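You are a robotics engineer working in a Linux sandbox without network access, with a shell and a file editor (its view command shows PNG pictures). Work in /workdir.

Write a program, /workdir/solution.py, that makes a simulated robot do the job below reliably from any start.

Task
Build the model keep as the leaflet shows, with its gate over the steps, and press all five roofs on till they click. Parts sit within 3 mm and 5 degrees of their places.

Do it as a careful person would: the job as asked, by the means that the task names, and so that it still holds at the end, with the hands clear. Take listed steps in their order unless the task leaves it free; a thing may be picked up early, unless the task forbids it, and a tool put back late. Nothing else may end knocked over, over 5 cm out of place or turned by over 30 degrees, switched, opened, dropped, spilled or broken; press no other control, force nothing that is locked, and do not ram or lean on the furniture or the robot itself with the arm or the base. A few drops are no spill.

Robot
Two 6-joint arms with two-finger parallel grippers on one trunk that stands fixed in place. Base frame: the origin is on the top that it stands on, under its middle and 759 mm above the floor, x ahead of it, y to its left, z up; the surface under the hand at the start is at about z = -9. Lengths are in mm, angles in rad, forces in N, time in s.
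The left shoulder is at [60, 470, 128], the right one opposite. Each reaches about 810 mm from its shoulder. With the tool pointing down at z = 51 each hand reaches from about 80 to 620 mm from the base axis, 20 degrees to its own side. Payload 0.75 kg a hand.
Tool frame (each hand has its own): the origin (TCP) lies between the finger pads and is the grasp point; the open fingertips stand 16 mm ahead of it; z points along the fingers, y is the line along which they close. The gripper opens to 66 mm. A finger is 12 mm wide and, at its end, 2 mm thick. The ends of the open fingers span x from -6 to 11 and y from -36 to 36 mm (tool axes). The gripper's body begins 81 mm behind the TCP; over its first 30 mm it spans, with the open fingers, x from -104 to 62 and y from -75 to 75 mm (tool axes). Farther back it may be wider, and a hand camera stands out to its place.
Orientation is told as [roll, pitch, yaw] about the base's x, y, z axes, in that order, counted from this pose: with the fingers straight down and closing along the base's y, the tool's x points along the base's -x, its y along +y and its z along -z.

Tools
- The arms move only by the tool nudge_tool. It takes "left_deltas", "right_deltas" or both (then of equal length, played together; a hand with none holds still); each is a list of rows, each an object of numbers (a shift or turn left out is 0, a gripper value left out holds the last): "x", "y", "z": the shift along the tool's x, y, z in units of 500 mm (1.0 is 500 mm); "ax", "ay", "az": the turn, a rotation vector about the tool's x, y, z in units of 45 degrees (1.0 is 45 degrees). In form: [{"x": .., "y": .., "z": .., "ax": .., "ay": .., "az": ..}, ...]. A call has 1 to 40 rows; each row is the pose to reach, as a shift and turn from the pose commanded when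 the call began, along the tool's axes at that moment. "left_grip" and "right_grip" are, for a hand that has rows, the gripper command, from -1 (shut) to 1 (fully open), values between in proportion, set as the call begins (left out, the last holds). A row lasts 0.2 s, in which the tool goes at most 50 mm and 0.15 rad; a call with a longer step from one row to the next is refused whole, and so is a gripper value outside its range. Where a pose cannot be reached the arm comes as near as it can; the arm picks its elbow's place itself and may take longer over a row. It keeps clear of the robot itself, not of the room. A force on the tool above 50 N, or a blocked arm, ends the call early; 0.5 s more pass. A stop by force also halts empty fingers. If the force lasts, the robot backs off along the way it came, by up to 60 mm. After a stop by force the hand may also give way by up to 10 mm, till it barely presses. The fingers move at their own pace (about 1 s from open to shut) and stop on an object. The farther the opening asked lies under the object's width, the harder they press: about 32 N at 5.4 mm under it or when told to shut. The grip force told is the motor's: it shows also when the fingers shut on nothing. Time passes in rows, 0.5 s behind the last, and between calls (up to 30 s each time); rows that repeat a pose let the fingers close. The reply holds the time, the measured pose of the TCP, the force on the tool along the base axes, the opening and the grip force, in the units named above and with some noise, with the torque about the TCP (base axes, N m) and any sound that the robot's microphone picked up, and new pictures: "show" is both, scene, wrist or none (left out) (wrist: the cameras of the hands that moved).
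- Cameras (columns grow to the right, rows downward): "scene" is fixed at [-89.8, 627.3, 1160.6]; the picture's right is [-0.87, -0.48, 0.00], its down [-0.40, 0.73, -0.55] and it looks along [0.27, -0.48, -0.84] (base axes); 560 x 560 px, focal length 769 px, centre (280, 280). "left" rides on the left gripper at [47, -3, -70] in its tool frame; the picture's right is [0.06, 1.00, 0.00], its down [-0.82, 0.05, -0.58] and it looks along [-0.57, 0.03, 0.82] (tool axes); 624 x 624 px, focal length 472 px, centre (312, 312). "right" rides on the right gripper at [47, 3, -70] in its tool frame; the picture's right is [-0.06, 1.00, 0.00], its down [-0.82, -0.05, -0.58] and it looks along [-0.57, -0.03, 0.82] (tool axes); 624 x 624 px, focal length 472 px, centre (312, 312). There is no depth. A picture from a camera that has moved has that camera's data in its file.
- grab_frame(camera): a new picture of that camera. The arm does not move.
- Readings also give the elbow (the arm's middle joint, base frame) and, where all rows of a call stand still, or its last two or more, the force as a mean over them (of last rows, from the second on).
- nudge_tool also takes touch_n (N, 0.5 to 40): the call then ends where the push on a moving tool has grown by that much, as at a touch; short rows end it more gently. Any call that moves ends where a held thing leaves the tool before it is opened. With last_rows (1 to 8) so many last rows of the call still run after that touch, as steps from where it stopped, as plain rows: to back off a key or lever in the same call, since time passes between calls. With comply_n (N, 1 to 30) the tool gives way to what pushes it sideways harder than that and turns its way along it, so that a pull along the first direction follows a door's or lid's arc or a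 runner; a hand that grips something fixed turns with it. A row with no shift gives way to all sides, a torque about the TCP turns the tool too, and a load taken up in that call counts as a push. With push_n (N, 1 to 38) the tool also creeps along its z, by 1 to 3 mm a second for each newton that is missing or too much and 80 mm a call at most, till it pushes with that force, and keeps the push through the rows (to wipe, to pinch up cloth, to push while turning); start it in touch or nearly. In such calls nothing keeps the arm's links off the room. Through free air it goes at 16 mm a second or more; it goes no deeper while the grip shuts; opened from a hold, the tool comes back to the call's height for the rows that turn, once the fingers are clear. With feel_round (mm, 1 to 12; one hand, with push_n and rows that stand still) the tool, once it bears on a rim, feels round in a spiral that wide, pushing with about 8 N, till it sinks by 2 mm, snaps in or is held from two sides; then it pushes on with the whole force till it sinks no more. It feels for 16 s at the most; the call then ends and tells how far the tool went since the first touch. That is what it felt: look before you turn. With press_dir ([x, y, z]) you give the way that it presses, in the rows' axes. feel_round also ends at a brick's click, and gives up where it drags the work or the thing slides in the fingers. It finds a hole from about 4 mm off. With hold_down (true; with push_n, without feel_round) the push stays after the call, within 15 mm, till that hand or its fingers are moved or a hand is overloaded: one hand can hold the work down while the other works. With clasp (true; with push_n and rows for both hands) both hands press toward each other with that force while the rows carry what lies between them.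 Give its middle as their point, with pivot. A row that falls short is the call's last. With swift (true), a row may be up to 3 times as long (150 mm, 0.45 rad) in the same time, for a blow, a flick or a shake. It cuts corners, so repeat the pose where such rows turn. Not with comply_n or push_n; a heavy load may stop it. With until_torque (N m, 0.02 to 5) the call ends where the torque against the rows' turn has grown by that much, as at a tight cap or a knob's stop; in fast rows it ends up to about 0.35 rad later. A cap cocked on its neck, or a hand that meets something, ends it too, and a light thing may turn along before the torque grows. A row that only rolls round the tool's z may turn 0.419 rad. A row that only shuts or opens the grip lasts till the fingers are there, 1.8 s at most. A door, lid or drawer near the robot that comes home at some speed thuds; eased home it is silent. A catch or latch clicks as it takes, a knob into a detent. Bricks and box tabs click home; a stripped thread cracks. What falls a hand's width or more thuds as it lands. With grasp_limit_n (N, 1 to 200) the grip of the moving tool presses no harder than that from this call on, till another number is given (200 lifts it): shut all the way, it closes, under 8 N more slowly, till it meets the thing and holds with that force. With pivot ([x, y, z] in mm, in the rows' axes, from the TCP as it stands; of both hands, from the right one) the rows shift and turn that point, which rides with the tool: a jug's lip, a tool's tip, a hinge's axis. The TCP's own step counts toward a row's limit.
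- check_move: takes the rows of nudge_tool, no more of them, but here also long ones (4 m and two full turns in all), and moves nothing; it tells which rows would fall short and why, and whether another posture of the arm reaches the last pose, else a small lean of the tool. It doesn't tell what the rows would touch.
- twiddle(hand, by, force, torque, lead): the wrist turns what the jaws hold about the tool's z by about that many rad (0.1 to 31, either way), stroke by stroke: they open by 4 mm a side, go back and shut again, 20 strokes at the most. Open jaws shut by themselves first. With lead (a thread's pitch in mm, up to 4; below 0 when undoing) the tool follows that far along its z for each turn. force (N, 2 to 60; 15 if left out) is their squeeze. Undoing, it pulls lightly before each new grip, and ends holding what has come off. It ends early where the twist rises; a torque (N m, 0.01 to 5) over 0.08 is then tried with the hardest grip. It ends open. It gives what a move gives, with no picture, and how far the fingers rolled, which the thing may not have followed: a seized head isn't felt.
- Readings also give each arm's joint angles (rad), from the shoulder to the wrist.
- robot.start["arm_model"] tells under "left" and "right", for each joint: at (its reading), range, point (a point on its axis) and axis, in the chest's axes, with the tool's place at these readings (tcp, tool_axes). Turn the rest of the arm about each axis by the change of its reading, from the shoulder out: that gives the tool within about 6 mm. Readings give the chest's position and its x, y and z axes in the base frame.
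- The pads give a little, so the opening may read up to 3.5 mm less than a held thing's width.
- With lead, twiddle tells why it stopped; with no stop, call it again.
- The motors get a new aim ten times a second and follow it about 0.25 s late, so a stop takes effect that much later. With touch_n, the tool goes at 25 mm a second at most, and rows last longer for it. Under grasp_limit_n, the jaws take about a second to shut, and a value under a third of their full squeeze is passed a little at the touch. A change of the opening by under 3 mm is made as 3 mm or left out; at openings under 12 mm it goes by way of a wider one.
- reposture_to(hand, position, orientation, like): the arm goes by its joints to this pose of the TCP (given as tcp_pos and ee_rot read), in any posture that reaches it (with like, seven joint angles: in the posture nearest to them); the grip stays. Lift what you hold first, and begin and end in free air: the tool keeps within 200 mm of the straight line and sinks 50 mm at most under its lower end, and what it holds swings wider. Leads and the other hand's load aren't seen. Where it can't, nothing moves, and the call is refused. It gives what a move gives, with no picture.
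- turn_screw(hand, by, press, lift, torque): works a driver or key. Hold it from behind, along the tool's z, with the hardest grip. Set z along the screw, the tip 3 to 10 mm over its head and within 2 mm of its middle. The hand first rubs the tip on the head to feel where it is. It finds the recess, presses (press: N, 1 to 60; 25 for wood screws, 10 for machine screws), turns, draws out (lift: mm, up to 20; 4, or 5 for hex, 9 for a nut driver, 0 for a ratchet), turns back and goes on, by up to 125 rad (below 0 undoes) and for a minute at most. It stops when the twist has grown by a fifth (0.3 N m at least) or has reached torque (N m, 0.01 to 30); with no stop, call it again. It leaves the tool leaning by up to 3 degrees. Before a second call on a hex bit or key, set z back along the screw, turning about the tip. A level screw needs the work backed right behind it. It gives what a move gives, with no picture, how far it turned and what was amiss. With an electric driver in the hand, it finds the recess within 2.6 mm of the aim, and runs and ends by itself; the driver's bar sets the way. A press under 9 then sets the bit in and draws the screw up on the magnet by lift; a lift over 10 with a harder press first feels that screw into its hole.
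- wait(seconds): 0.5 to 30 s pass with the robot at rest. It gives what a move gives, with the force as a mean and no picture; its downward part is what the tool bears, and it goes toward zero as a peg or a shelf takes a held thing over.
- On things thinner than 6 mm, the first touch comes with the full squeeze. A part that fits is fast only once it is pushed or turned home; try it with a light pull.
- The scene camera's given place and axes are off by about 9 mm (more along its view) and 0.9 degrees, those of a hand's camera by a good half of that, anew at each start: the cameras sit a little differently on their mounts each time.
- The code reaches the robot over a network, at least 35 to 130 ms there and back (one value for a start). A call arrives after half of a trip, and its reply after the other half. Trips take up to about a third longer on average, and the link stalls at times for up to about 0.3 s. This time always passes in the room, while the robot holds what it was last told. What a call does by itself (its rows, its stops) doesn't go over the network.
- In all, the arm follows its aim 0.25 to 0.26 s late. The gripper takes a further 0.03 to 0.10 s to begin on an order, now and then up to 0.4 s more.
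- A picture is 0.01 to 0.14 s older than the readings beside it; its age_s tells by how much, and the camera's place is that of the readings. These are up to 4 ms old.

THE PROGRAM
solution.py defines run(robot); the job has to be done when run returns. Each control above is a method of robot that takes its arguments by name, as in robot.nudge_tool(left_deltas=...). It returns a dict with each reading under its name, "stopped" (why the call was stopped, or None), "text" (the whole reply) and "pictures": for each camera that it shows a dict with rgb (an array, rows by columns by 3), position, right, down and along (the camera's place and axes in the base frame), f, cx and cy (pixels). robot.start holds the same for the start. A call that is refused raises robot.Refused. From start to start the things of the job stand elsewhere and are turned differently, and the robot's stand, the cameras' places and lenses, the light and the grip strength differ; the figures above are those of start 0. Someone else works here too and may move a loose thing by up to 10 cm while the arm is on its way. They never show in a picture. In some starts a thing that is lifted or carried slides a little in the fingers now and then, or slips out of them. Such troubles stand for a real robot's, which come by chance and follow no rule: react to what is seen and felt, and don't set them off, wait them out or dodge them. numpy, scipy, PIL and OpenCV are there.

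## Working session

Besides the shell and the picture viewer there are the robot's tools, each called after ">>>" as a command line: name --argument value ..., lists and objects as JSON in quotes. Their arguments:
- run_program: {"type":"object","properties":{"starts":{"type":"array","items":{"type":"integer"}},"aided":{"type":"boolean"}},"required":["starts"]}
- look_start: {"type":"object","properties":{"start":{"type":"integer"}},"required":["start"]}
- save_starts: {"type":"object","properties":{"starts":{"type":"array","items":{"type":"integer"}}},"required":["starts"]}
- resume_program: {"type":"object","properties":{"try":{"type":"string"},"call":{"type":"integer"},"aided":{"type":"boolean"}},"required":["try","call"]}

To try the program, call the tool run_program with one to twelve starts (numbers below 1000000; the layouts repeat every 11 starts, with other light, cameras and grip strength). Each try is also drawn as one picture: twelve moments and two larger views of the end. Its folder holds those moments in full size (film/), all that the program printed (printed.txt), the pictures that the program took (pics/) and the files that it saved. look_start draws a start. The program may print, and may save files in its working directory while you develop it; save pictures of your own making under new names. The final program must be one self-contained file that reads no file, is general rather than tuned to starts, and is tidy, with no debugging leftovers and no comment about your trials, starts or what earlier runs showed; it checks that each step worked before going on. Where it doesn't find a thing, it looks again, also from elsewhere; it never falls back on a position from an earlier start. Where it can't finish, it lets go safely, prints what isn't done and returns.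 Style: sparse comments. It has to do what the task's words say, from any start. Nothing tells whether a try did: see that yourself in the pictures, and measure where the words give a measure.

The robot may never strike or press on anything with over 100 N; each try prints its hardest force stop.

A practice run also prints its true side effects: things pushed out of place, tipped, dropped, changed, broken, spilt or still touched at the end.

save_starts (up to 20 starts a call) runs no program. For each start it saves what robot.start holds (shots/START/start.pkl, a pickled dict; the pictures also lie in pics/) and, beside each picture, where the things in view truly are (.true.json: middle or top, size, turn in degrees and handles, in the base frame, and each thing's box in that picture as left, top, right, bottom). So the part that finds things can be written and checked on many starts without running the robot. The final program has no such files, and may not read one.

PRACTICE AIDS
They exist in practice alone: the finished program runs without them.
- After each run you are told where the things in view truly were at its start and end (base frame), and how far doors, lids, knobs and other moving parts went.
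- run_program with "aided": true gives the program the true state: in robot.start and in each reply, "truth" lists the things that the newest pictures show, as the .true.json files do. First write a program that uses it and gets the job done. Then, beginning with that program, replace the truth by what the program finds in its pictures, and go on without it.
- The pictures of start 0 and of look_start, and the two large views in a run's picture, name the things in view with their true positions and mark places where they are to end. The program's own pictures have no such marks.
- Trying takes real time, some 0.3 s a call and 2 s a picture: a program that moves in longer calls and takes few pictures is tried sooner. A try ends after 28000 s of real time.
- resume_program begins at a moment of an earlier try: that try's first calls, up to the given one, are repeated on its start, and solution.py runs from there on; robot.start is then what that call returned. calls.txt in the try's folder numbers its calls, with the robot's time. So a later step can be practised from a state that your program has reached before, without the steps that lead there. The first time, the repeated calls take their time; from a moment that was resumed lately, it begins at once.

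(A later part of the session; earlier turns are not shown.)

View /workdir/pics/a.png

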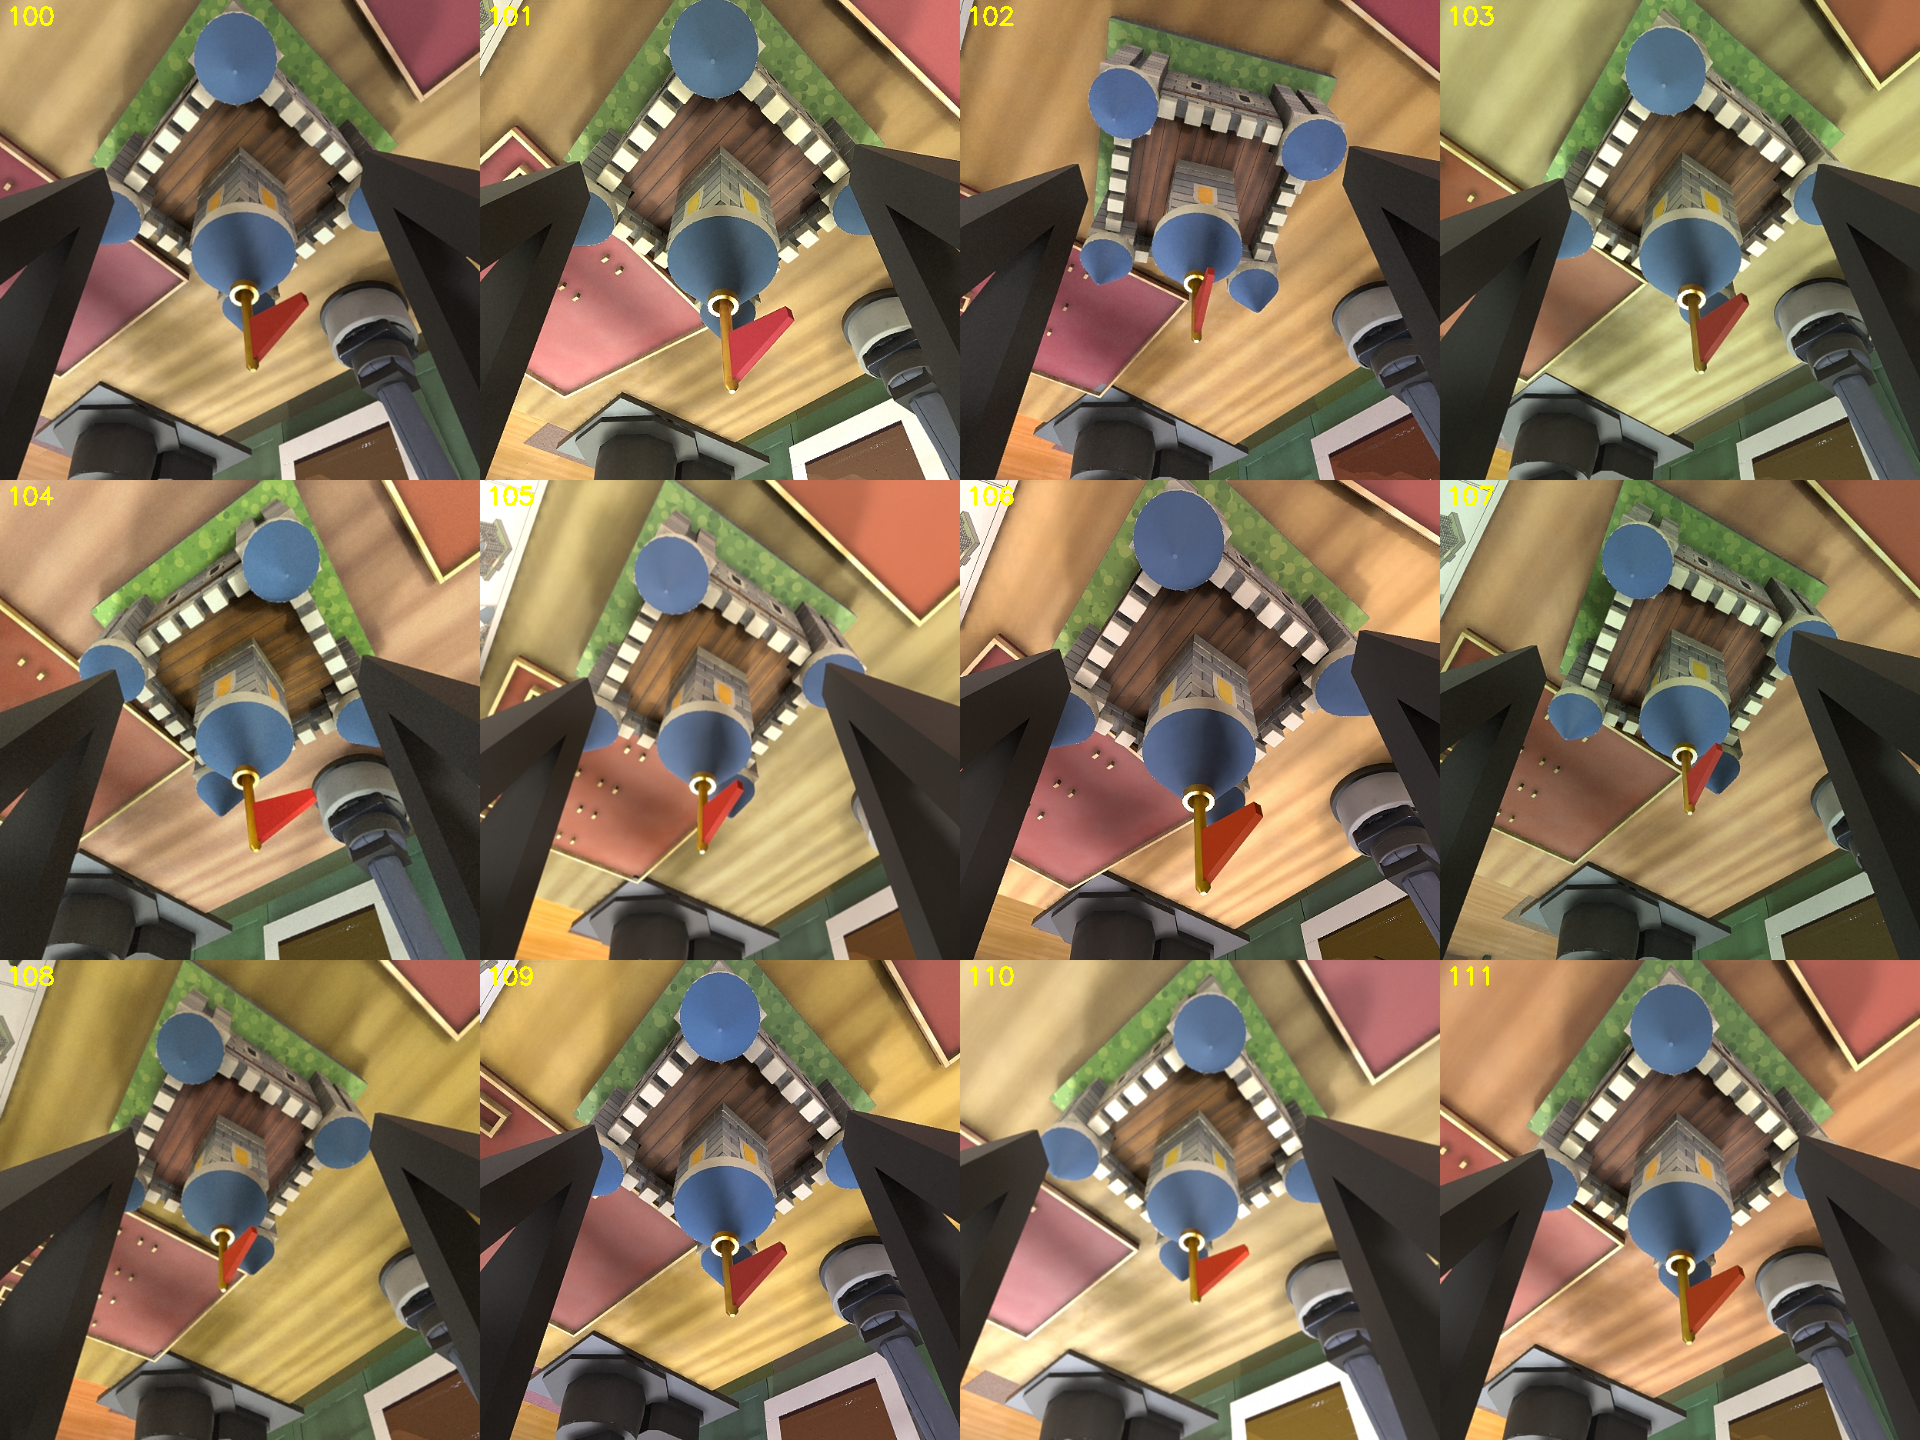

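View /workdir/pics/b.png

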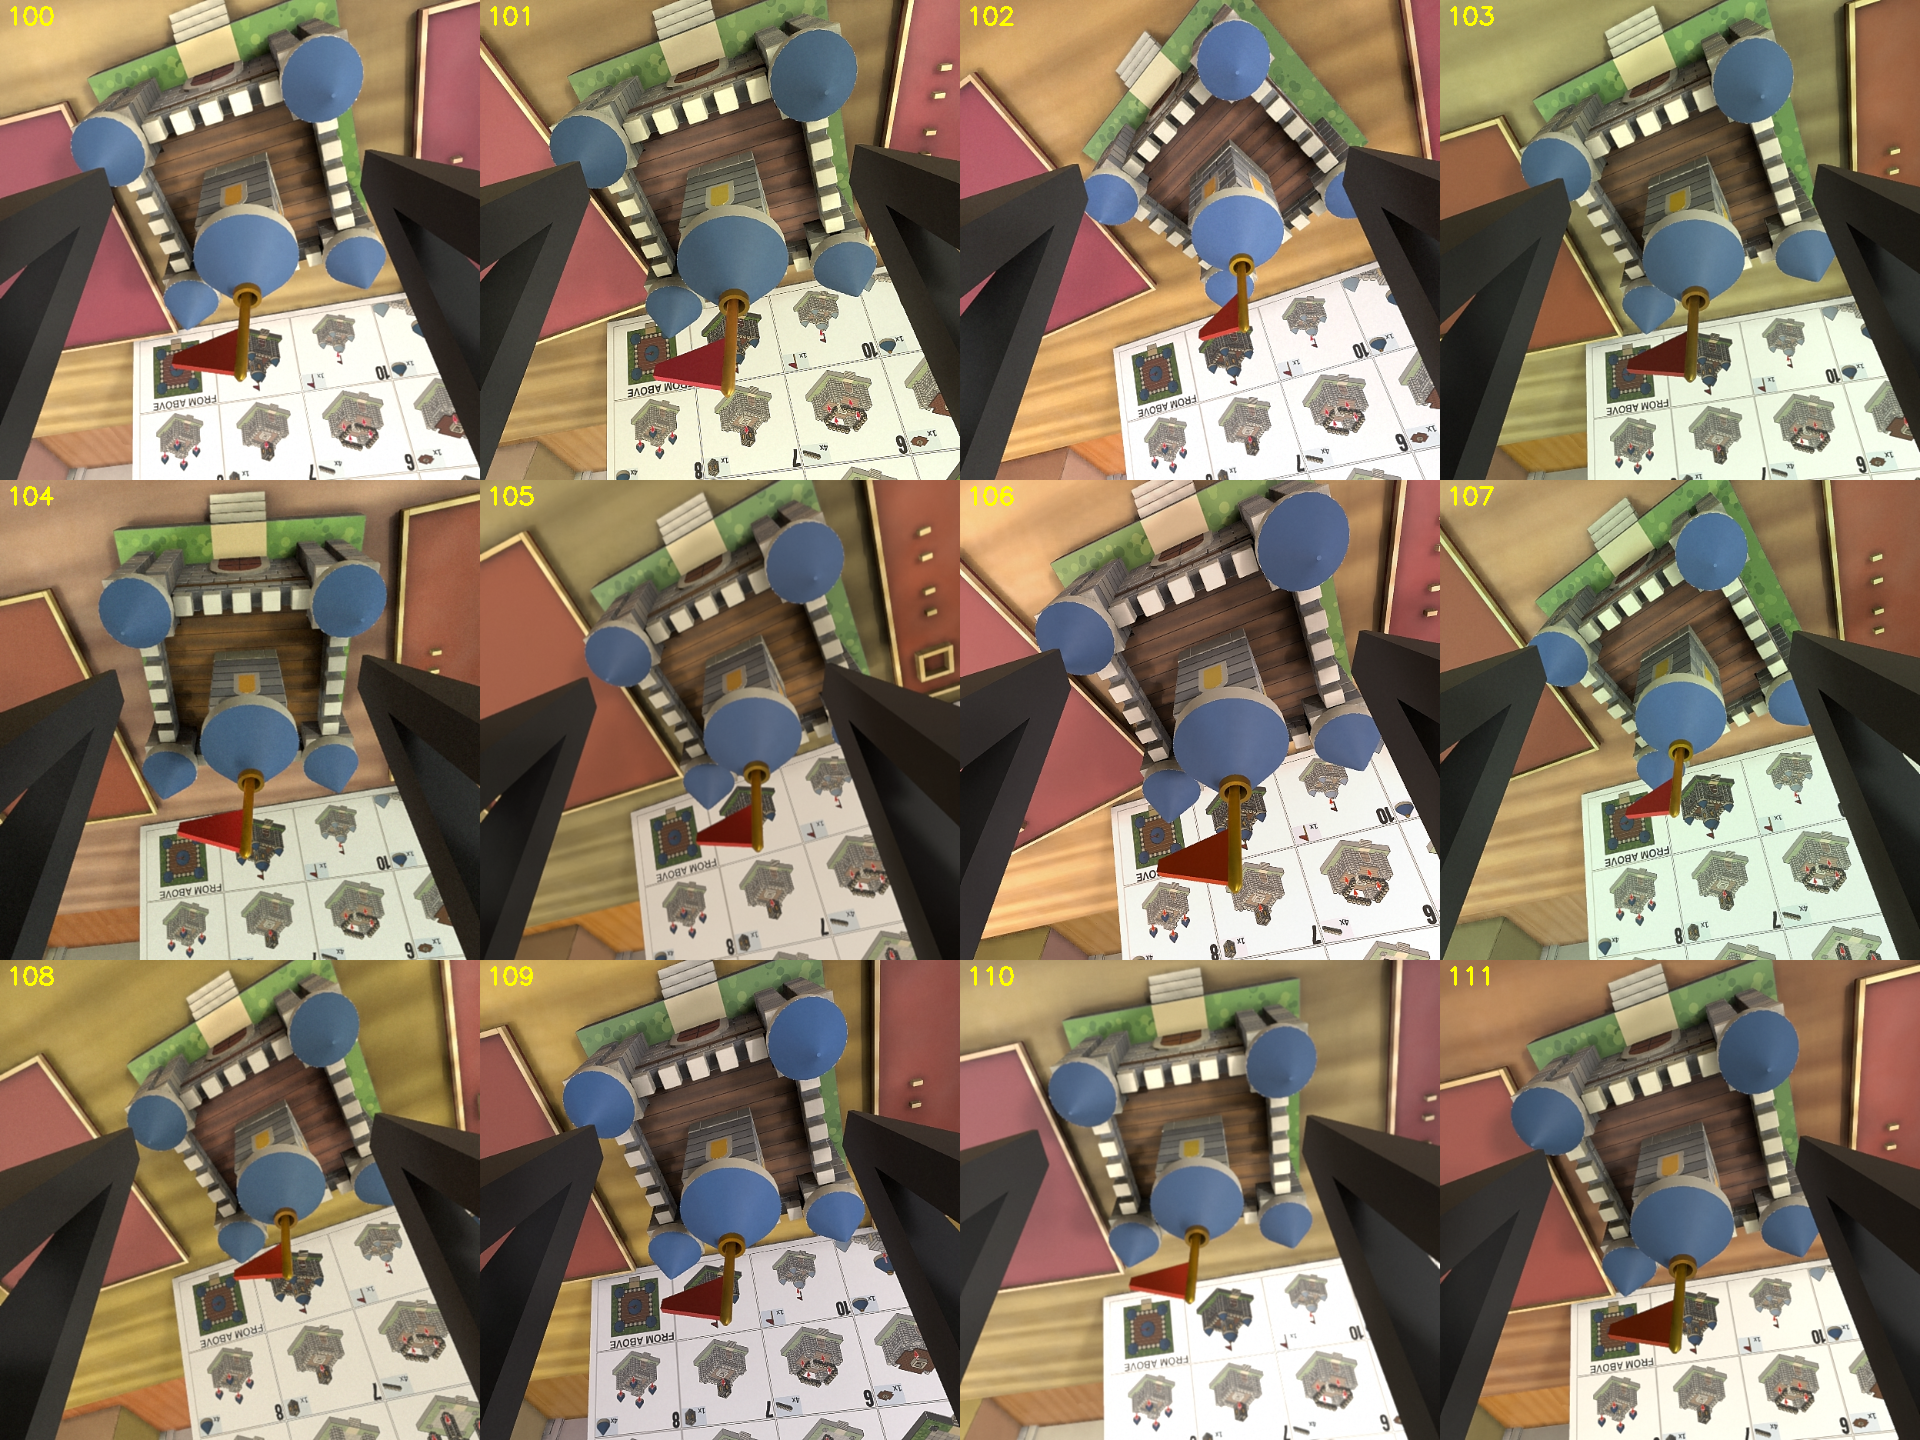

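```bash
cd /workdir; ls runs/023_start101/pics | head -8; cat runs/023_start101/pics/$(ls runs/023_start101/pics | grep json | sed -n 60p); echo; for p in "101 285 315" "101 650 675" "103 130 165" "105 228 275" "105 330 355" "107 175 205" "109 460 480" "110 360 380"; do set -- $p; echo "== $1"; sed -n "$2,$3p" runs/023_start$1/calls.txt | awk '{printf "%s:%s:%s%s  ", $1,$2,substr($4,1,4), (NF>4? "["$5" "$6" "$7"]":"")}'; echo; done
```

```text
000_left.json
000_left.png
000_right.json
000_right.png
000_scene.json
000_scene.png
005_left.json
005_left.png
{"position": [262.2, 198.8, 251.6], "right": [0.9651, 0.249, -0.0814], "down": [0.156, -0.2968, 0.9421], "along": [0.2104, -0.9219, -0.3253], "f": 472.4, "cx": 312.0, "cy": 312.0, "age_s": 0.023}
== 101
285:502.9:nudg  286:503.6:nudg  287:504.4:nudg  288:505.8:nudg  289:506.6:nudg  290:507.4:nudg  291:508.2:nudg  292:509.6:nudg  293:511.1:nudg  294:512.7:nudg  295:513.5:nudg  296:514.9:nudg  297:516.5:nudg  298:517.3:nudg  299:518.0:nudg  300:518.9:nudg  301:519.6:nudg  302:523.8:nudg  303:524.9:wait  304:526.0:wait  305:530.3:wait  306:531.4:wait  307:537.0:nudg  308:538.1:nudg  309:539.0:nudg  310:539.7:nudg  311:540.5:nudg  312:541.9:nudg  313:542.7:nudg  314:543.5:nudg  315:544.9:nudg  
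== 101
650:1102.5:nudg  651:1103.5:nudg  652:1104.5:nudg  653:1105.5:nudg  654:1106.5:nudg  655:1108.0:nudg  656:1108.7:nudg  657:1110.3:nudg  658:1110.8:chec  659:1110.9:chec  660:1115.0:nudg  661:1116.4:nudg  662:1118.4:nudg  663:1118.5:grab  664:1119.6:wait  665:1120.7:wait  666:1124.3:nudg  667:1126.3:nudg  668:1132.7:nudg  669:1132.8:grab  670:1135.2:nudg  671:1135.3:grab  672:1138.5:nudg  673:1138.5:grab  674:1142.2:nudg  675:1142.2:grab  
== 103
130:273.9:nudg  131:274.6:nudg  132:276.0:nudg  133:277.6:nudg  134:278.4:nudg  135:279.3:nudg  136:281.5:nudg  137:281.6:grab  138:281.6:grab  139:283.6:nudg  140:287.4:nudg  141:287.6:grab  142:289.0:nudg  143:290.2:nudg  144:292.4:nudg  145:293.3:nudg  146:295.0:nudg  147:296.8:nudg  148:299.0:nudg  149:300.1:wait  150:301.1:nudg  151:302.6:nudg  152:303.4:repo  153:304.5:wait  154:305.6:wait  155:306.6:wait  156:308.5:nudg  157:312.3:nudg  158:318.5:nudg  159:318.6:grab  160:321.3:nudg  161:321.4:grab  162:324.2:nudg  163:324.2:grab  164:327.2:nudg  165:327.3:grab  
== 105
228:405.3:nudg  229:405.3:grab  230:405.4:grab  231:406.8:nudg  232:407.5:nudg  233:408.3:nudg  234:409.1:nudg  235:409.8:nudg  236:411.2:nudg  237:411.9:nudg  238:412.7:nudg  239:413.4:nudg  240:414.2:nudg  241:415.5:nudg  242:416.6:wait  243:417.6:wait  244:420.4:nudg  245:422.4:nudg  246:422.4:grab  247:422.5:grab  248:423.8:nudg  249:424.6:nudg  250:425.4:nudg  251:426.1:nudg  252:427.5:nudg  253:428.8:nudg  254:430.2:nudg  255:431.5:nudg  256:432.9:nudg  257:434.2:nudg  258:435.0:nudg  259:435.7:nudg  260:436.5:nudg  261:437.3:nudg  262:441.4:nudg  263:442.4:wait  264:443.5:wait  265:447.1:nudg  266:449.0:nudg  267:449.1:grab  268:449.1:grab  269:450.3:nudg  270:451.1:nudg  271:451.8:nudg  272:452.6:nudg  273:453.3:nudg  274:454.1:nudg  275:454.8:nudg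  
== 105
330:532.2:grab  331:533.8:nudg  332:534.5:nudg  333:535.3:nudg  334:536.0:nudg  335:536.8:nudg  336:537.5:nudg  337:538.9:nudg  338:539.6:nudg  339:540.4:nudg  340:541.1:nudg  341:541.9:nudg  342:543.4:nudg  343:544.5:wait  344:545.5:wait  345:549.2:nudg  346:551.1:nudg  347:551.2:grab  348:551.2:grab  349:552.6:nudg  350:553.4:nudg  351:554.1:nudg  352:554.9:nudg  353:556.2:nudg  354:557.6:nudg  355:559.0:nudg  
== 107
175:330.2:nudg  176:331.0:nudg  177:332.2:nudg  178:333.1:nudg  179:334.9:nudg  180:334.9:grab  181:335.0:grab  182:338.3:nudg  183:344.2:nudg  184:344.2:grab  185:345.4:nudg  186:347.0:nudg  187:348.5:nudg  188:349.5:nudg  189:350.6:nudg  190:352.4:nudg  191:355.2:nudg  192:356.3:wait  193:357.3:wait  194:358.3:nudg  195:359.6:nudg  196:360.4:repo  197:361.4:wait  198:362.5:wait  199:365.7:nudg  200:369.1:nudg  201:375.1:nudg  202:375.1:grab  203:377.7:nudg  204:377.7:grab  205:380.5:nudg  
== 109
460:739.0:nudg  461:739.8:nudg  462:741.1:nudg  463:742.3:nudg  464:743.2:nudg  465:745.2:nudg  466:745.2:grab  467:745.3:grab  468:746.9:chec  469:747.9:nudg  470:751.9:nudg  471:752.0:grab  472:753.0:wait  473:754.1:wait  474:757.7:nudg  475:759.8:nudg  476:766.1:nudg  477:766.1:grab  478:768.5:nudg  479:768.6:grab  480:771.3:nudg  
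== 110
360:679.4:nudg  361:680.8:nudg  362:682.0:nudg  363:683.1:nudg  364:684.5:nudg  365:684.6:grab  366:684.8:grab  367:692.1:nudg  368:697.4:nudg  369:700.5:nudg  370:700.6:grab  371:701.8:wait  372:702.9:wait  373:706.0:nudg  374:709.1:nudg  375:715.4:nudg  376:715.5:grab  377:718.1:nudg  378:718.3:grab  379:721.1:nudg  380:721.2:grab  
```

```bash
cd /workdir; sed -n 1105,1244p solution.py; ls runs/023_start101/pics | grep png | sed -n 1,14p; cat > /tmp/mont2.py <<'E'
import cv2,glob,os,numpy as np
def around(k,call,nb,na):
    calls=[int(l.split()[0]) for l in open(f'runs/023_start{k}/calls.txt') if 'grab_frame' in l]
    fs=sorted(glob.glob(f'runs/023_start{k}/pics/*.png'))[3:]
    print(k,len(calls),len(fs))
    i=sum(c<call for c in calls)
    out=[]
    for j in range(i-nb,i+na):
        im=cv2.resize(cv2.imread(fs[j]),(390,390))
        cv2.putText(im,f'{k} {os.path.basename(fs[j])[:-4]} {"before" if j<i else "after"}',(4,18),0,0.55,(0,255,255),2)
        out.append(im)
    return out
for name,k,call in (('c',101,303),('d',103,149),('e',107,192)):
    ims=around(k,call,4,11)
    cv2.imwrite(f'pics/{name}.png',np.vstack([np.hstack(ims[i:i+5]) for i in (0,5,10)]))
rows=[np.hstack(around(k,c,2,3)) for k,c in ((105,242),(105,343),(101,664),(109,472),(110,371))]
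cv2.imwrite('pics/f.png',np.vstack(rows))
E
python3 /tmp/mont2.py
```

```text
    def sag(q):
        upper, fore = np.sin(q[1] + ELBOW_BEND), np.sin(q[1] + q[2])
        hand = fore * np.cos(q[4]) + np.cos(q[1] + q[2]) * np.sin(q[4]) * np.cos(q[3])
        return np.array([0, 19 * upper + 10 * fore + 4 * hand, 9.5 * fore + 2 * hand, -9 * np.sin(q[3]), 5 * hand, 0]) / 1e3

    @staticmethod
    def friction(q):
        return np.array([5, 8 + 5 * np.sin(q[1] + ELBOW_BEND), 7.5, 2.5, 2.5, 5.3]) / 1e3

    def read(self, reply):
        self.reply = reply
        self.opening, self.force = reply[f'{self.side}_gripper_width'], reply[f'{self.side}_wrist_force']
        q = np.array(reply[f'{self.side}_joint angles'])[[0, 1, 3, 4, 5, 6]]
        q[[0, 3, 5]] *= -self.sign
        J = self.jacobian(q)[3:]
        gap = reply[f'{self.side}_tcp_pos'] - self.forward(q)[:3, 3]
        self.q = q + J.T @ np.linalg.solve(J @ J.T + np.eye(3) * 560 ** 2, gap)  # undoes some of the rounding
        self.pose = self.true_pose(self.q)
        self.wrist = self.pinch.parent = Body('wrist', None, self.pose)

    def call(self, control, **arguments):
        try:
            self.read(control(**arguments))
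        except self.robot.Refused as refusal:
            raise Trouble(f'a move was refused ({refusal})') from refusal
        self.snapped |= any(sound in self.reply['text'].partition('heard:')[2] for sound in ('snap', 'click'))
        if self.reply['stopped'] or 'out of reach' in self.reply['text']:
            self.aim, self.astray = self.forward(self.q), True
            raise Trouble(self.reply['stopped'] or 'a pose was out of reach')

    def as_read(self, pose):
        """What the arm will read at this pose, going by how the last picture placed it."""
        return self.pose @ inv(self.wrist.pose) @ pose

    def solids(self, pose=None, opening=None):
        wrist = self.wrist if pose is None else Body('wrist', None, pose)
        fingers = [Body('finger', shape, shift(y=k * (opening or self.opening) / 2), wrist) for k, shape in FINGERS.items()]
        q = self.inverse(wrist.pose)
        forearm = inv(turn_y(q[4]) @ turn_z(q[5]) @ shift(z=HAND))
        return fingers + [Body('palm', PALM, None, wrist), Body('forearm', SLEEVE, forearm, wrist)]

    def cloud(self, opening):
        return np.vstack([shape.cloud + [0, k * opening / 2, 0] for k, shape in FINGERS.items()] + [PALM.cloud])

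    def look(self):
        picture = self.robot.grab_frame(camera=self.side)['pictures'][self.side]
        self.wrist.local = self.pose
        blinds = self.solids()[:2] + self.other.solids()
        return View(picture, self.wrist, self.mount, blinds, np.median(self.casts or [0], axis=0))

    def reset(self, pose):
        """Goes to a pose given outright, so that what the motors aim at is known."""
        q = self.joints(pose)
        aim = self.forward(q - self.sag(q))
        angles = Rotation.from_matrix(aim[:3, :3] @ DOWN[:3, :3]).as_euler('xyz')
        q[[0, 3, 5]] *= -self.sign
        self.call(self.robot.reposture_to, hand=self.side, position=aim[:3, 3].tolist(), orientation=angles.tolist(),
                  like=np.insert(q, 2, 0).tolist())
        self.aim, self.astray, self.trim = aim, False, np.zeros((2, 6))

    def deltas(self, poses):
        steps = [untwist(inv(self.aim) @ pose) / np.repeat([np.pi / 4, 500], 3) for pose in poses]
        return {f'{self.side}_deltas': [dict(zip(('ax', 'ay', 'az', 'x', 'y', 'z'), step.tolist())) for step in steps]}

    def is_barred(self, pose):
        """Whether the arm's own foot is in the way of this pose, or nearly."""
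        toward = self.shoulder * [1, 1, 0] - pose[:3, 3]
        if np.linalg.norm(toward) > 240:
            return False
        nearer = self.forward(self.joints(shift(*6 * unit(toward) - 5 * UP) @ pose))
        return 'no clear posture' in self.robot.check_move(**self.deltas([nearer]))['text']

    def send(self, aims, opening=None):
        """Has the motors aim at these joint angles one after the other."""
        poses = [self.aim]
        for pose in [self.forward(q) for q in aims] or [self.aim]:
            last = poses[-1]
            step = untwist(inv(last) @ pose)
            count = int(max(np.linalg.norm(step[:3]) / 0.14, np.linalg.norm(step[3:]) / 45)) + 1
            poses += [last @ twist(step * (k + 1) / count) for k in range(count)]
        options = {} if opening is None else {f'{self.side}_grip': float(np.clip(2 * opening / FULL_OPENING - 1, -1, 1))}
        for first in range(1, len(poses), 40):
            batch = poses[first:first + 40]
            self.call(self.robot.nudge_tool, **self.deltas(batch), **options)
            self.aim = batch[-1]

    def way(self, start, end, stride):
        """Poses from start to end: straight for a lift or a short step, else as the joints go."""
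        step = untwist(inv(start) @ end)
        first, last = self.inverse(start), self.inverse(end)
        count = int(max(np.abs(last - first).max() / 0.09, np.linalg.norm(step[3:]) / stride)) + 1
        at = np.arange(1, count + 1) / count
        at -= 0.35 * np.sin(2 * np.pi * at) / (2 * np.pi)
        if np.linalg.norm(step[:3]) < 0.2 and np.hypot(*(end - start)[:2, 3]) < 60:
            return [start @ twist(step * t) for t in at]
        return [self.forward(first + t * (last - first)) for t in at]

    @staticmethod
    def urge(change):
        """How firmly (0 to 1) each joint is to be driven forward, and back."""
        return np.maximum(np.tanh(np.array([change, -change]) / 0.002), 0)

    def move(self, *stations, stride=28.0, opening=None):
        aims, pose, before = [], self.pose, self.q
        for station in stations:
            aims += aims[-1:]
            for pose in self.way(pose, station, stride):
                if self.room(pose) < min(0, self.room(self.pose)) - 0.04:
                    raise Trouble('the way is out of reach')
                q = self.joints(pose)
                lead = self.trim + np.outer([1, -1], self.friction(q))
                aims.append(q - self.sag(q) + (lead * self.urge(q - before)).sum(0))
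                before = q
        self.send(aims, opening)

    def step(self, pose):
        """A short move that learns how the joints fall short; returns by how much the hand has missed."""
        q = self.joints(pose)
        urge = self.urge(q - self.q)
        self.move(pose, stride=6)
        self.trim = np.clip(self.trim + 0.5 * urge * (q - self.q), -0.014, 0.014)
        return np.linalg.norm((self.pose - pose)[:3, 3] * [1, 1, 0.55])

    def settle(self, pose):
        """Closes in on a pose; returns whether nothing has held the hand up."""
        last = np.inf
        for within in (1.0, 1.1, 1.2, 1.4, 1.6, 1.8):
            miss = self.step(pose)
            if self.force[2] > 17 or miss > max(3, 0.85 * last):
                self.trim = np.zeros((2, 6))
                self.move(self.pose @ shift(z=-1.5))
                return False
            if miss < within:
                break
            last = miss
        return True

    def grip(self, opening):
        self.send([], opening)

000_left.png
000_right.png
000_scene.png
005_left.png
007_left.png
010_left.png
012_left.png
015_left.png
017_left.png
020_left.png
022_left.png
025_left.png
029_right.png
031_right.png
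101 159 159
103 148 148
107 148 148
105 147 147
105 147 147
101 159 159
109 153 153
110 148 148
```

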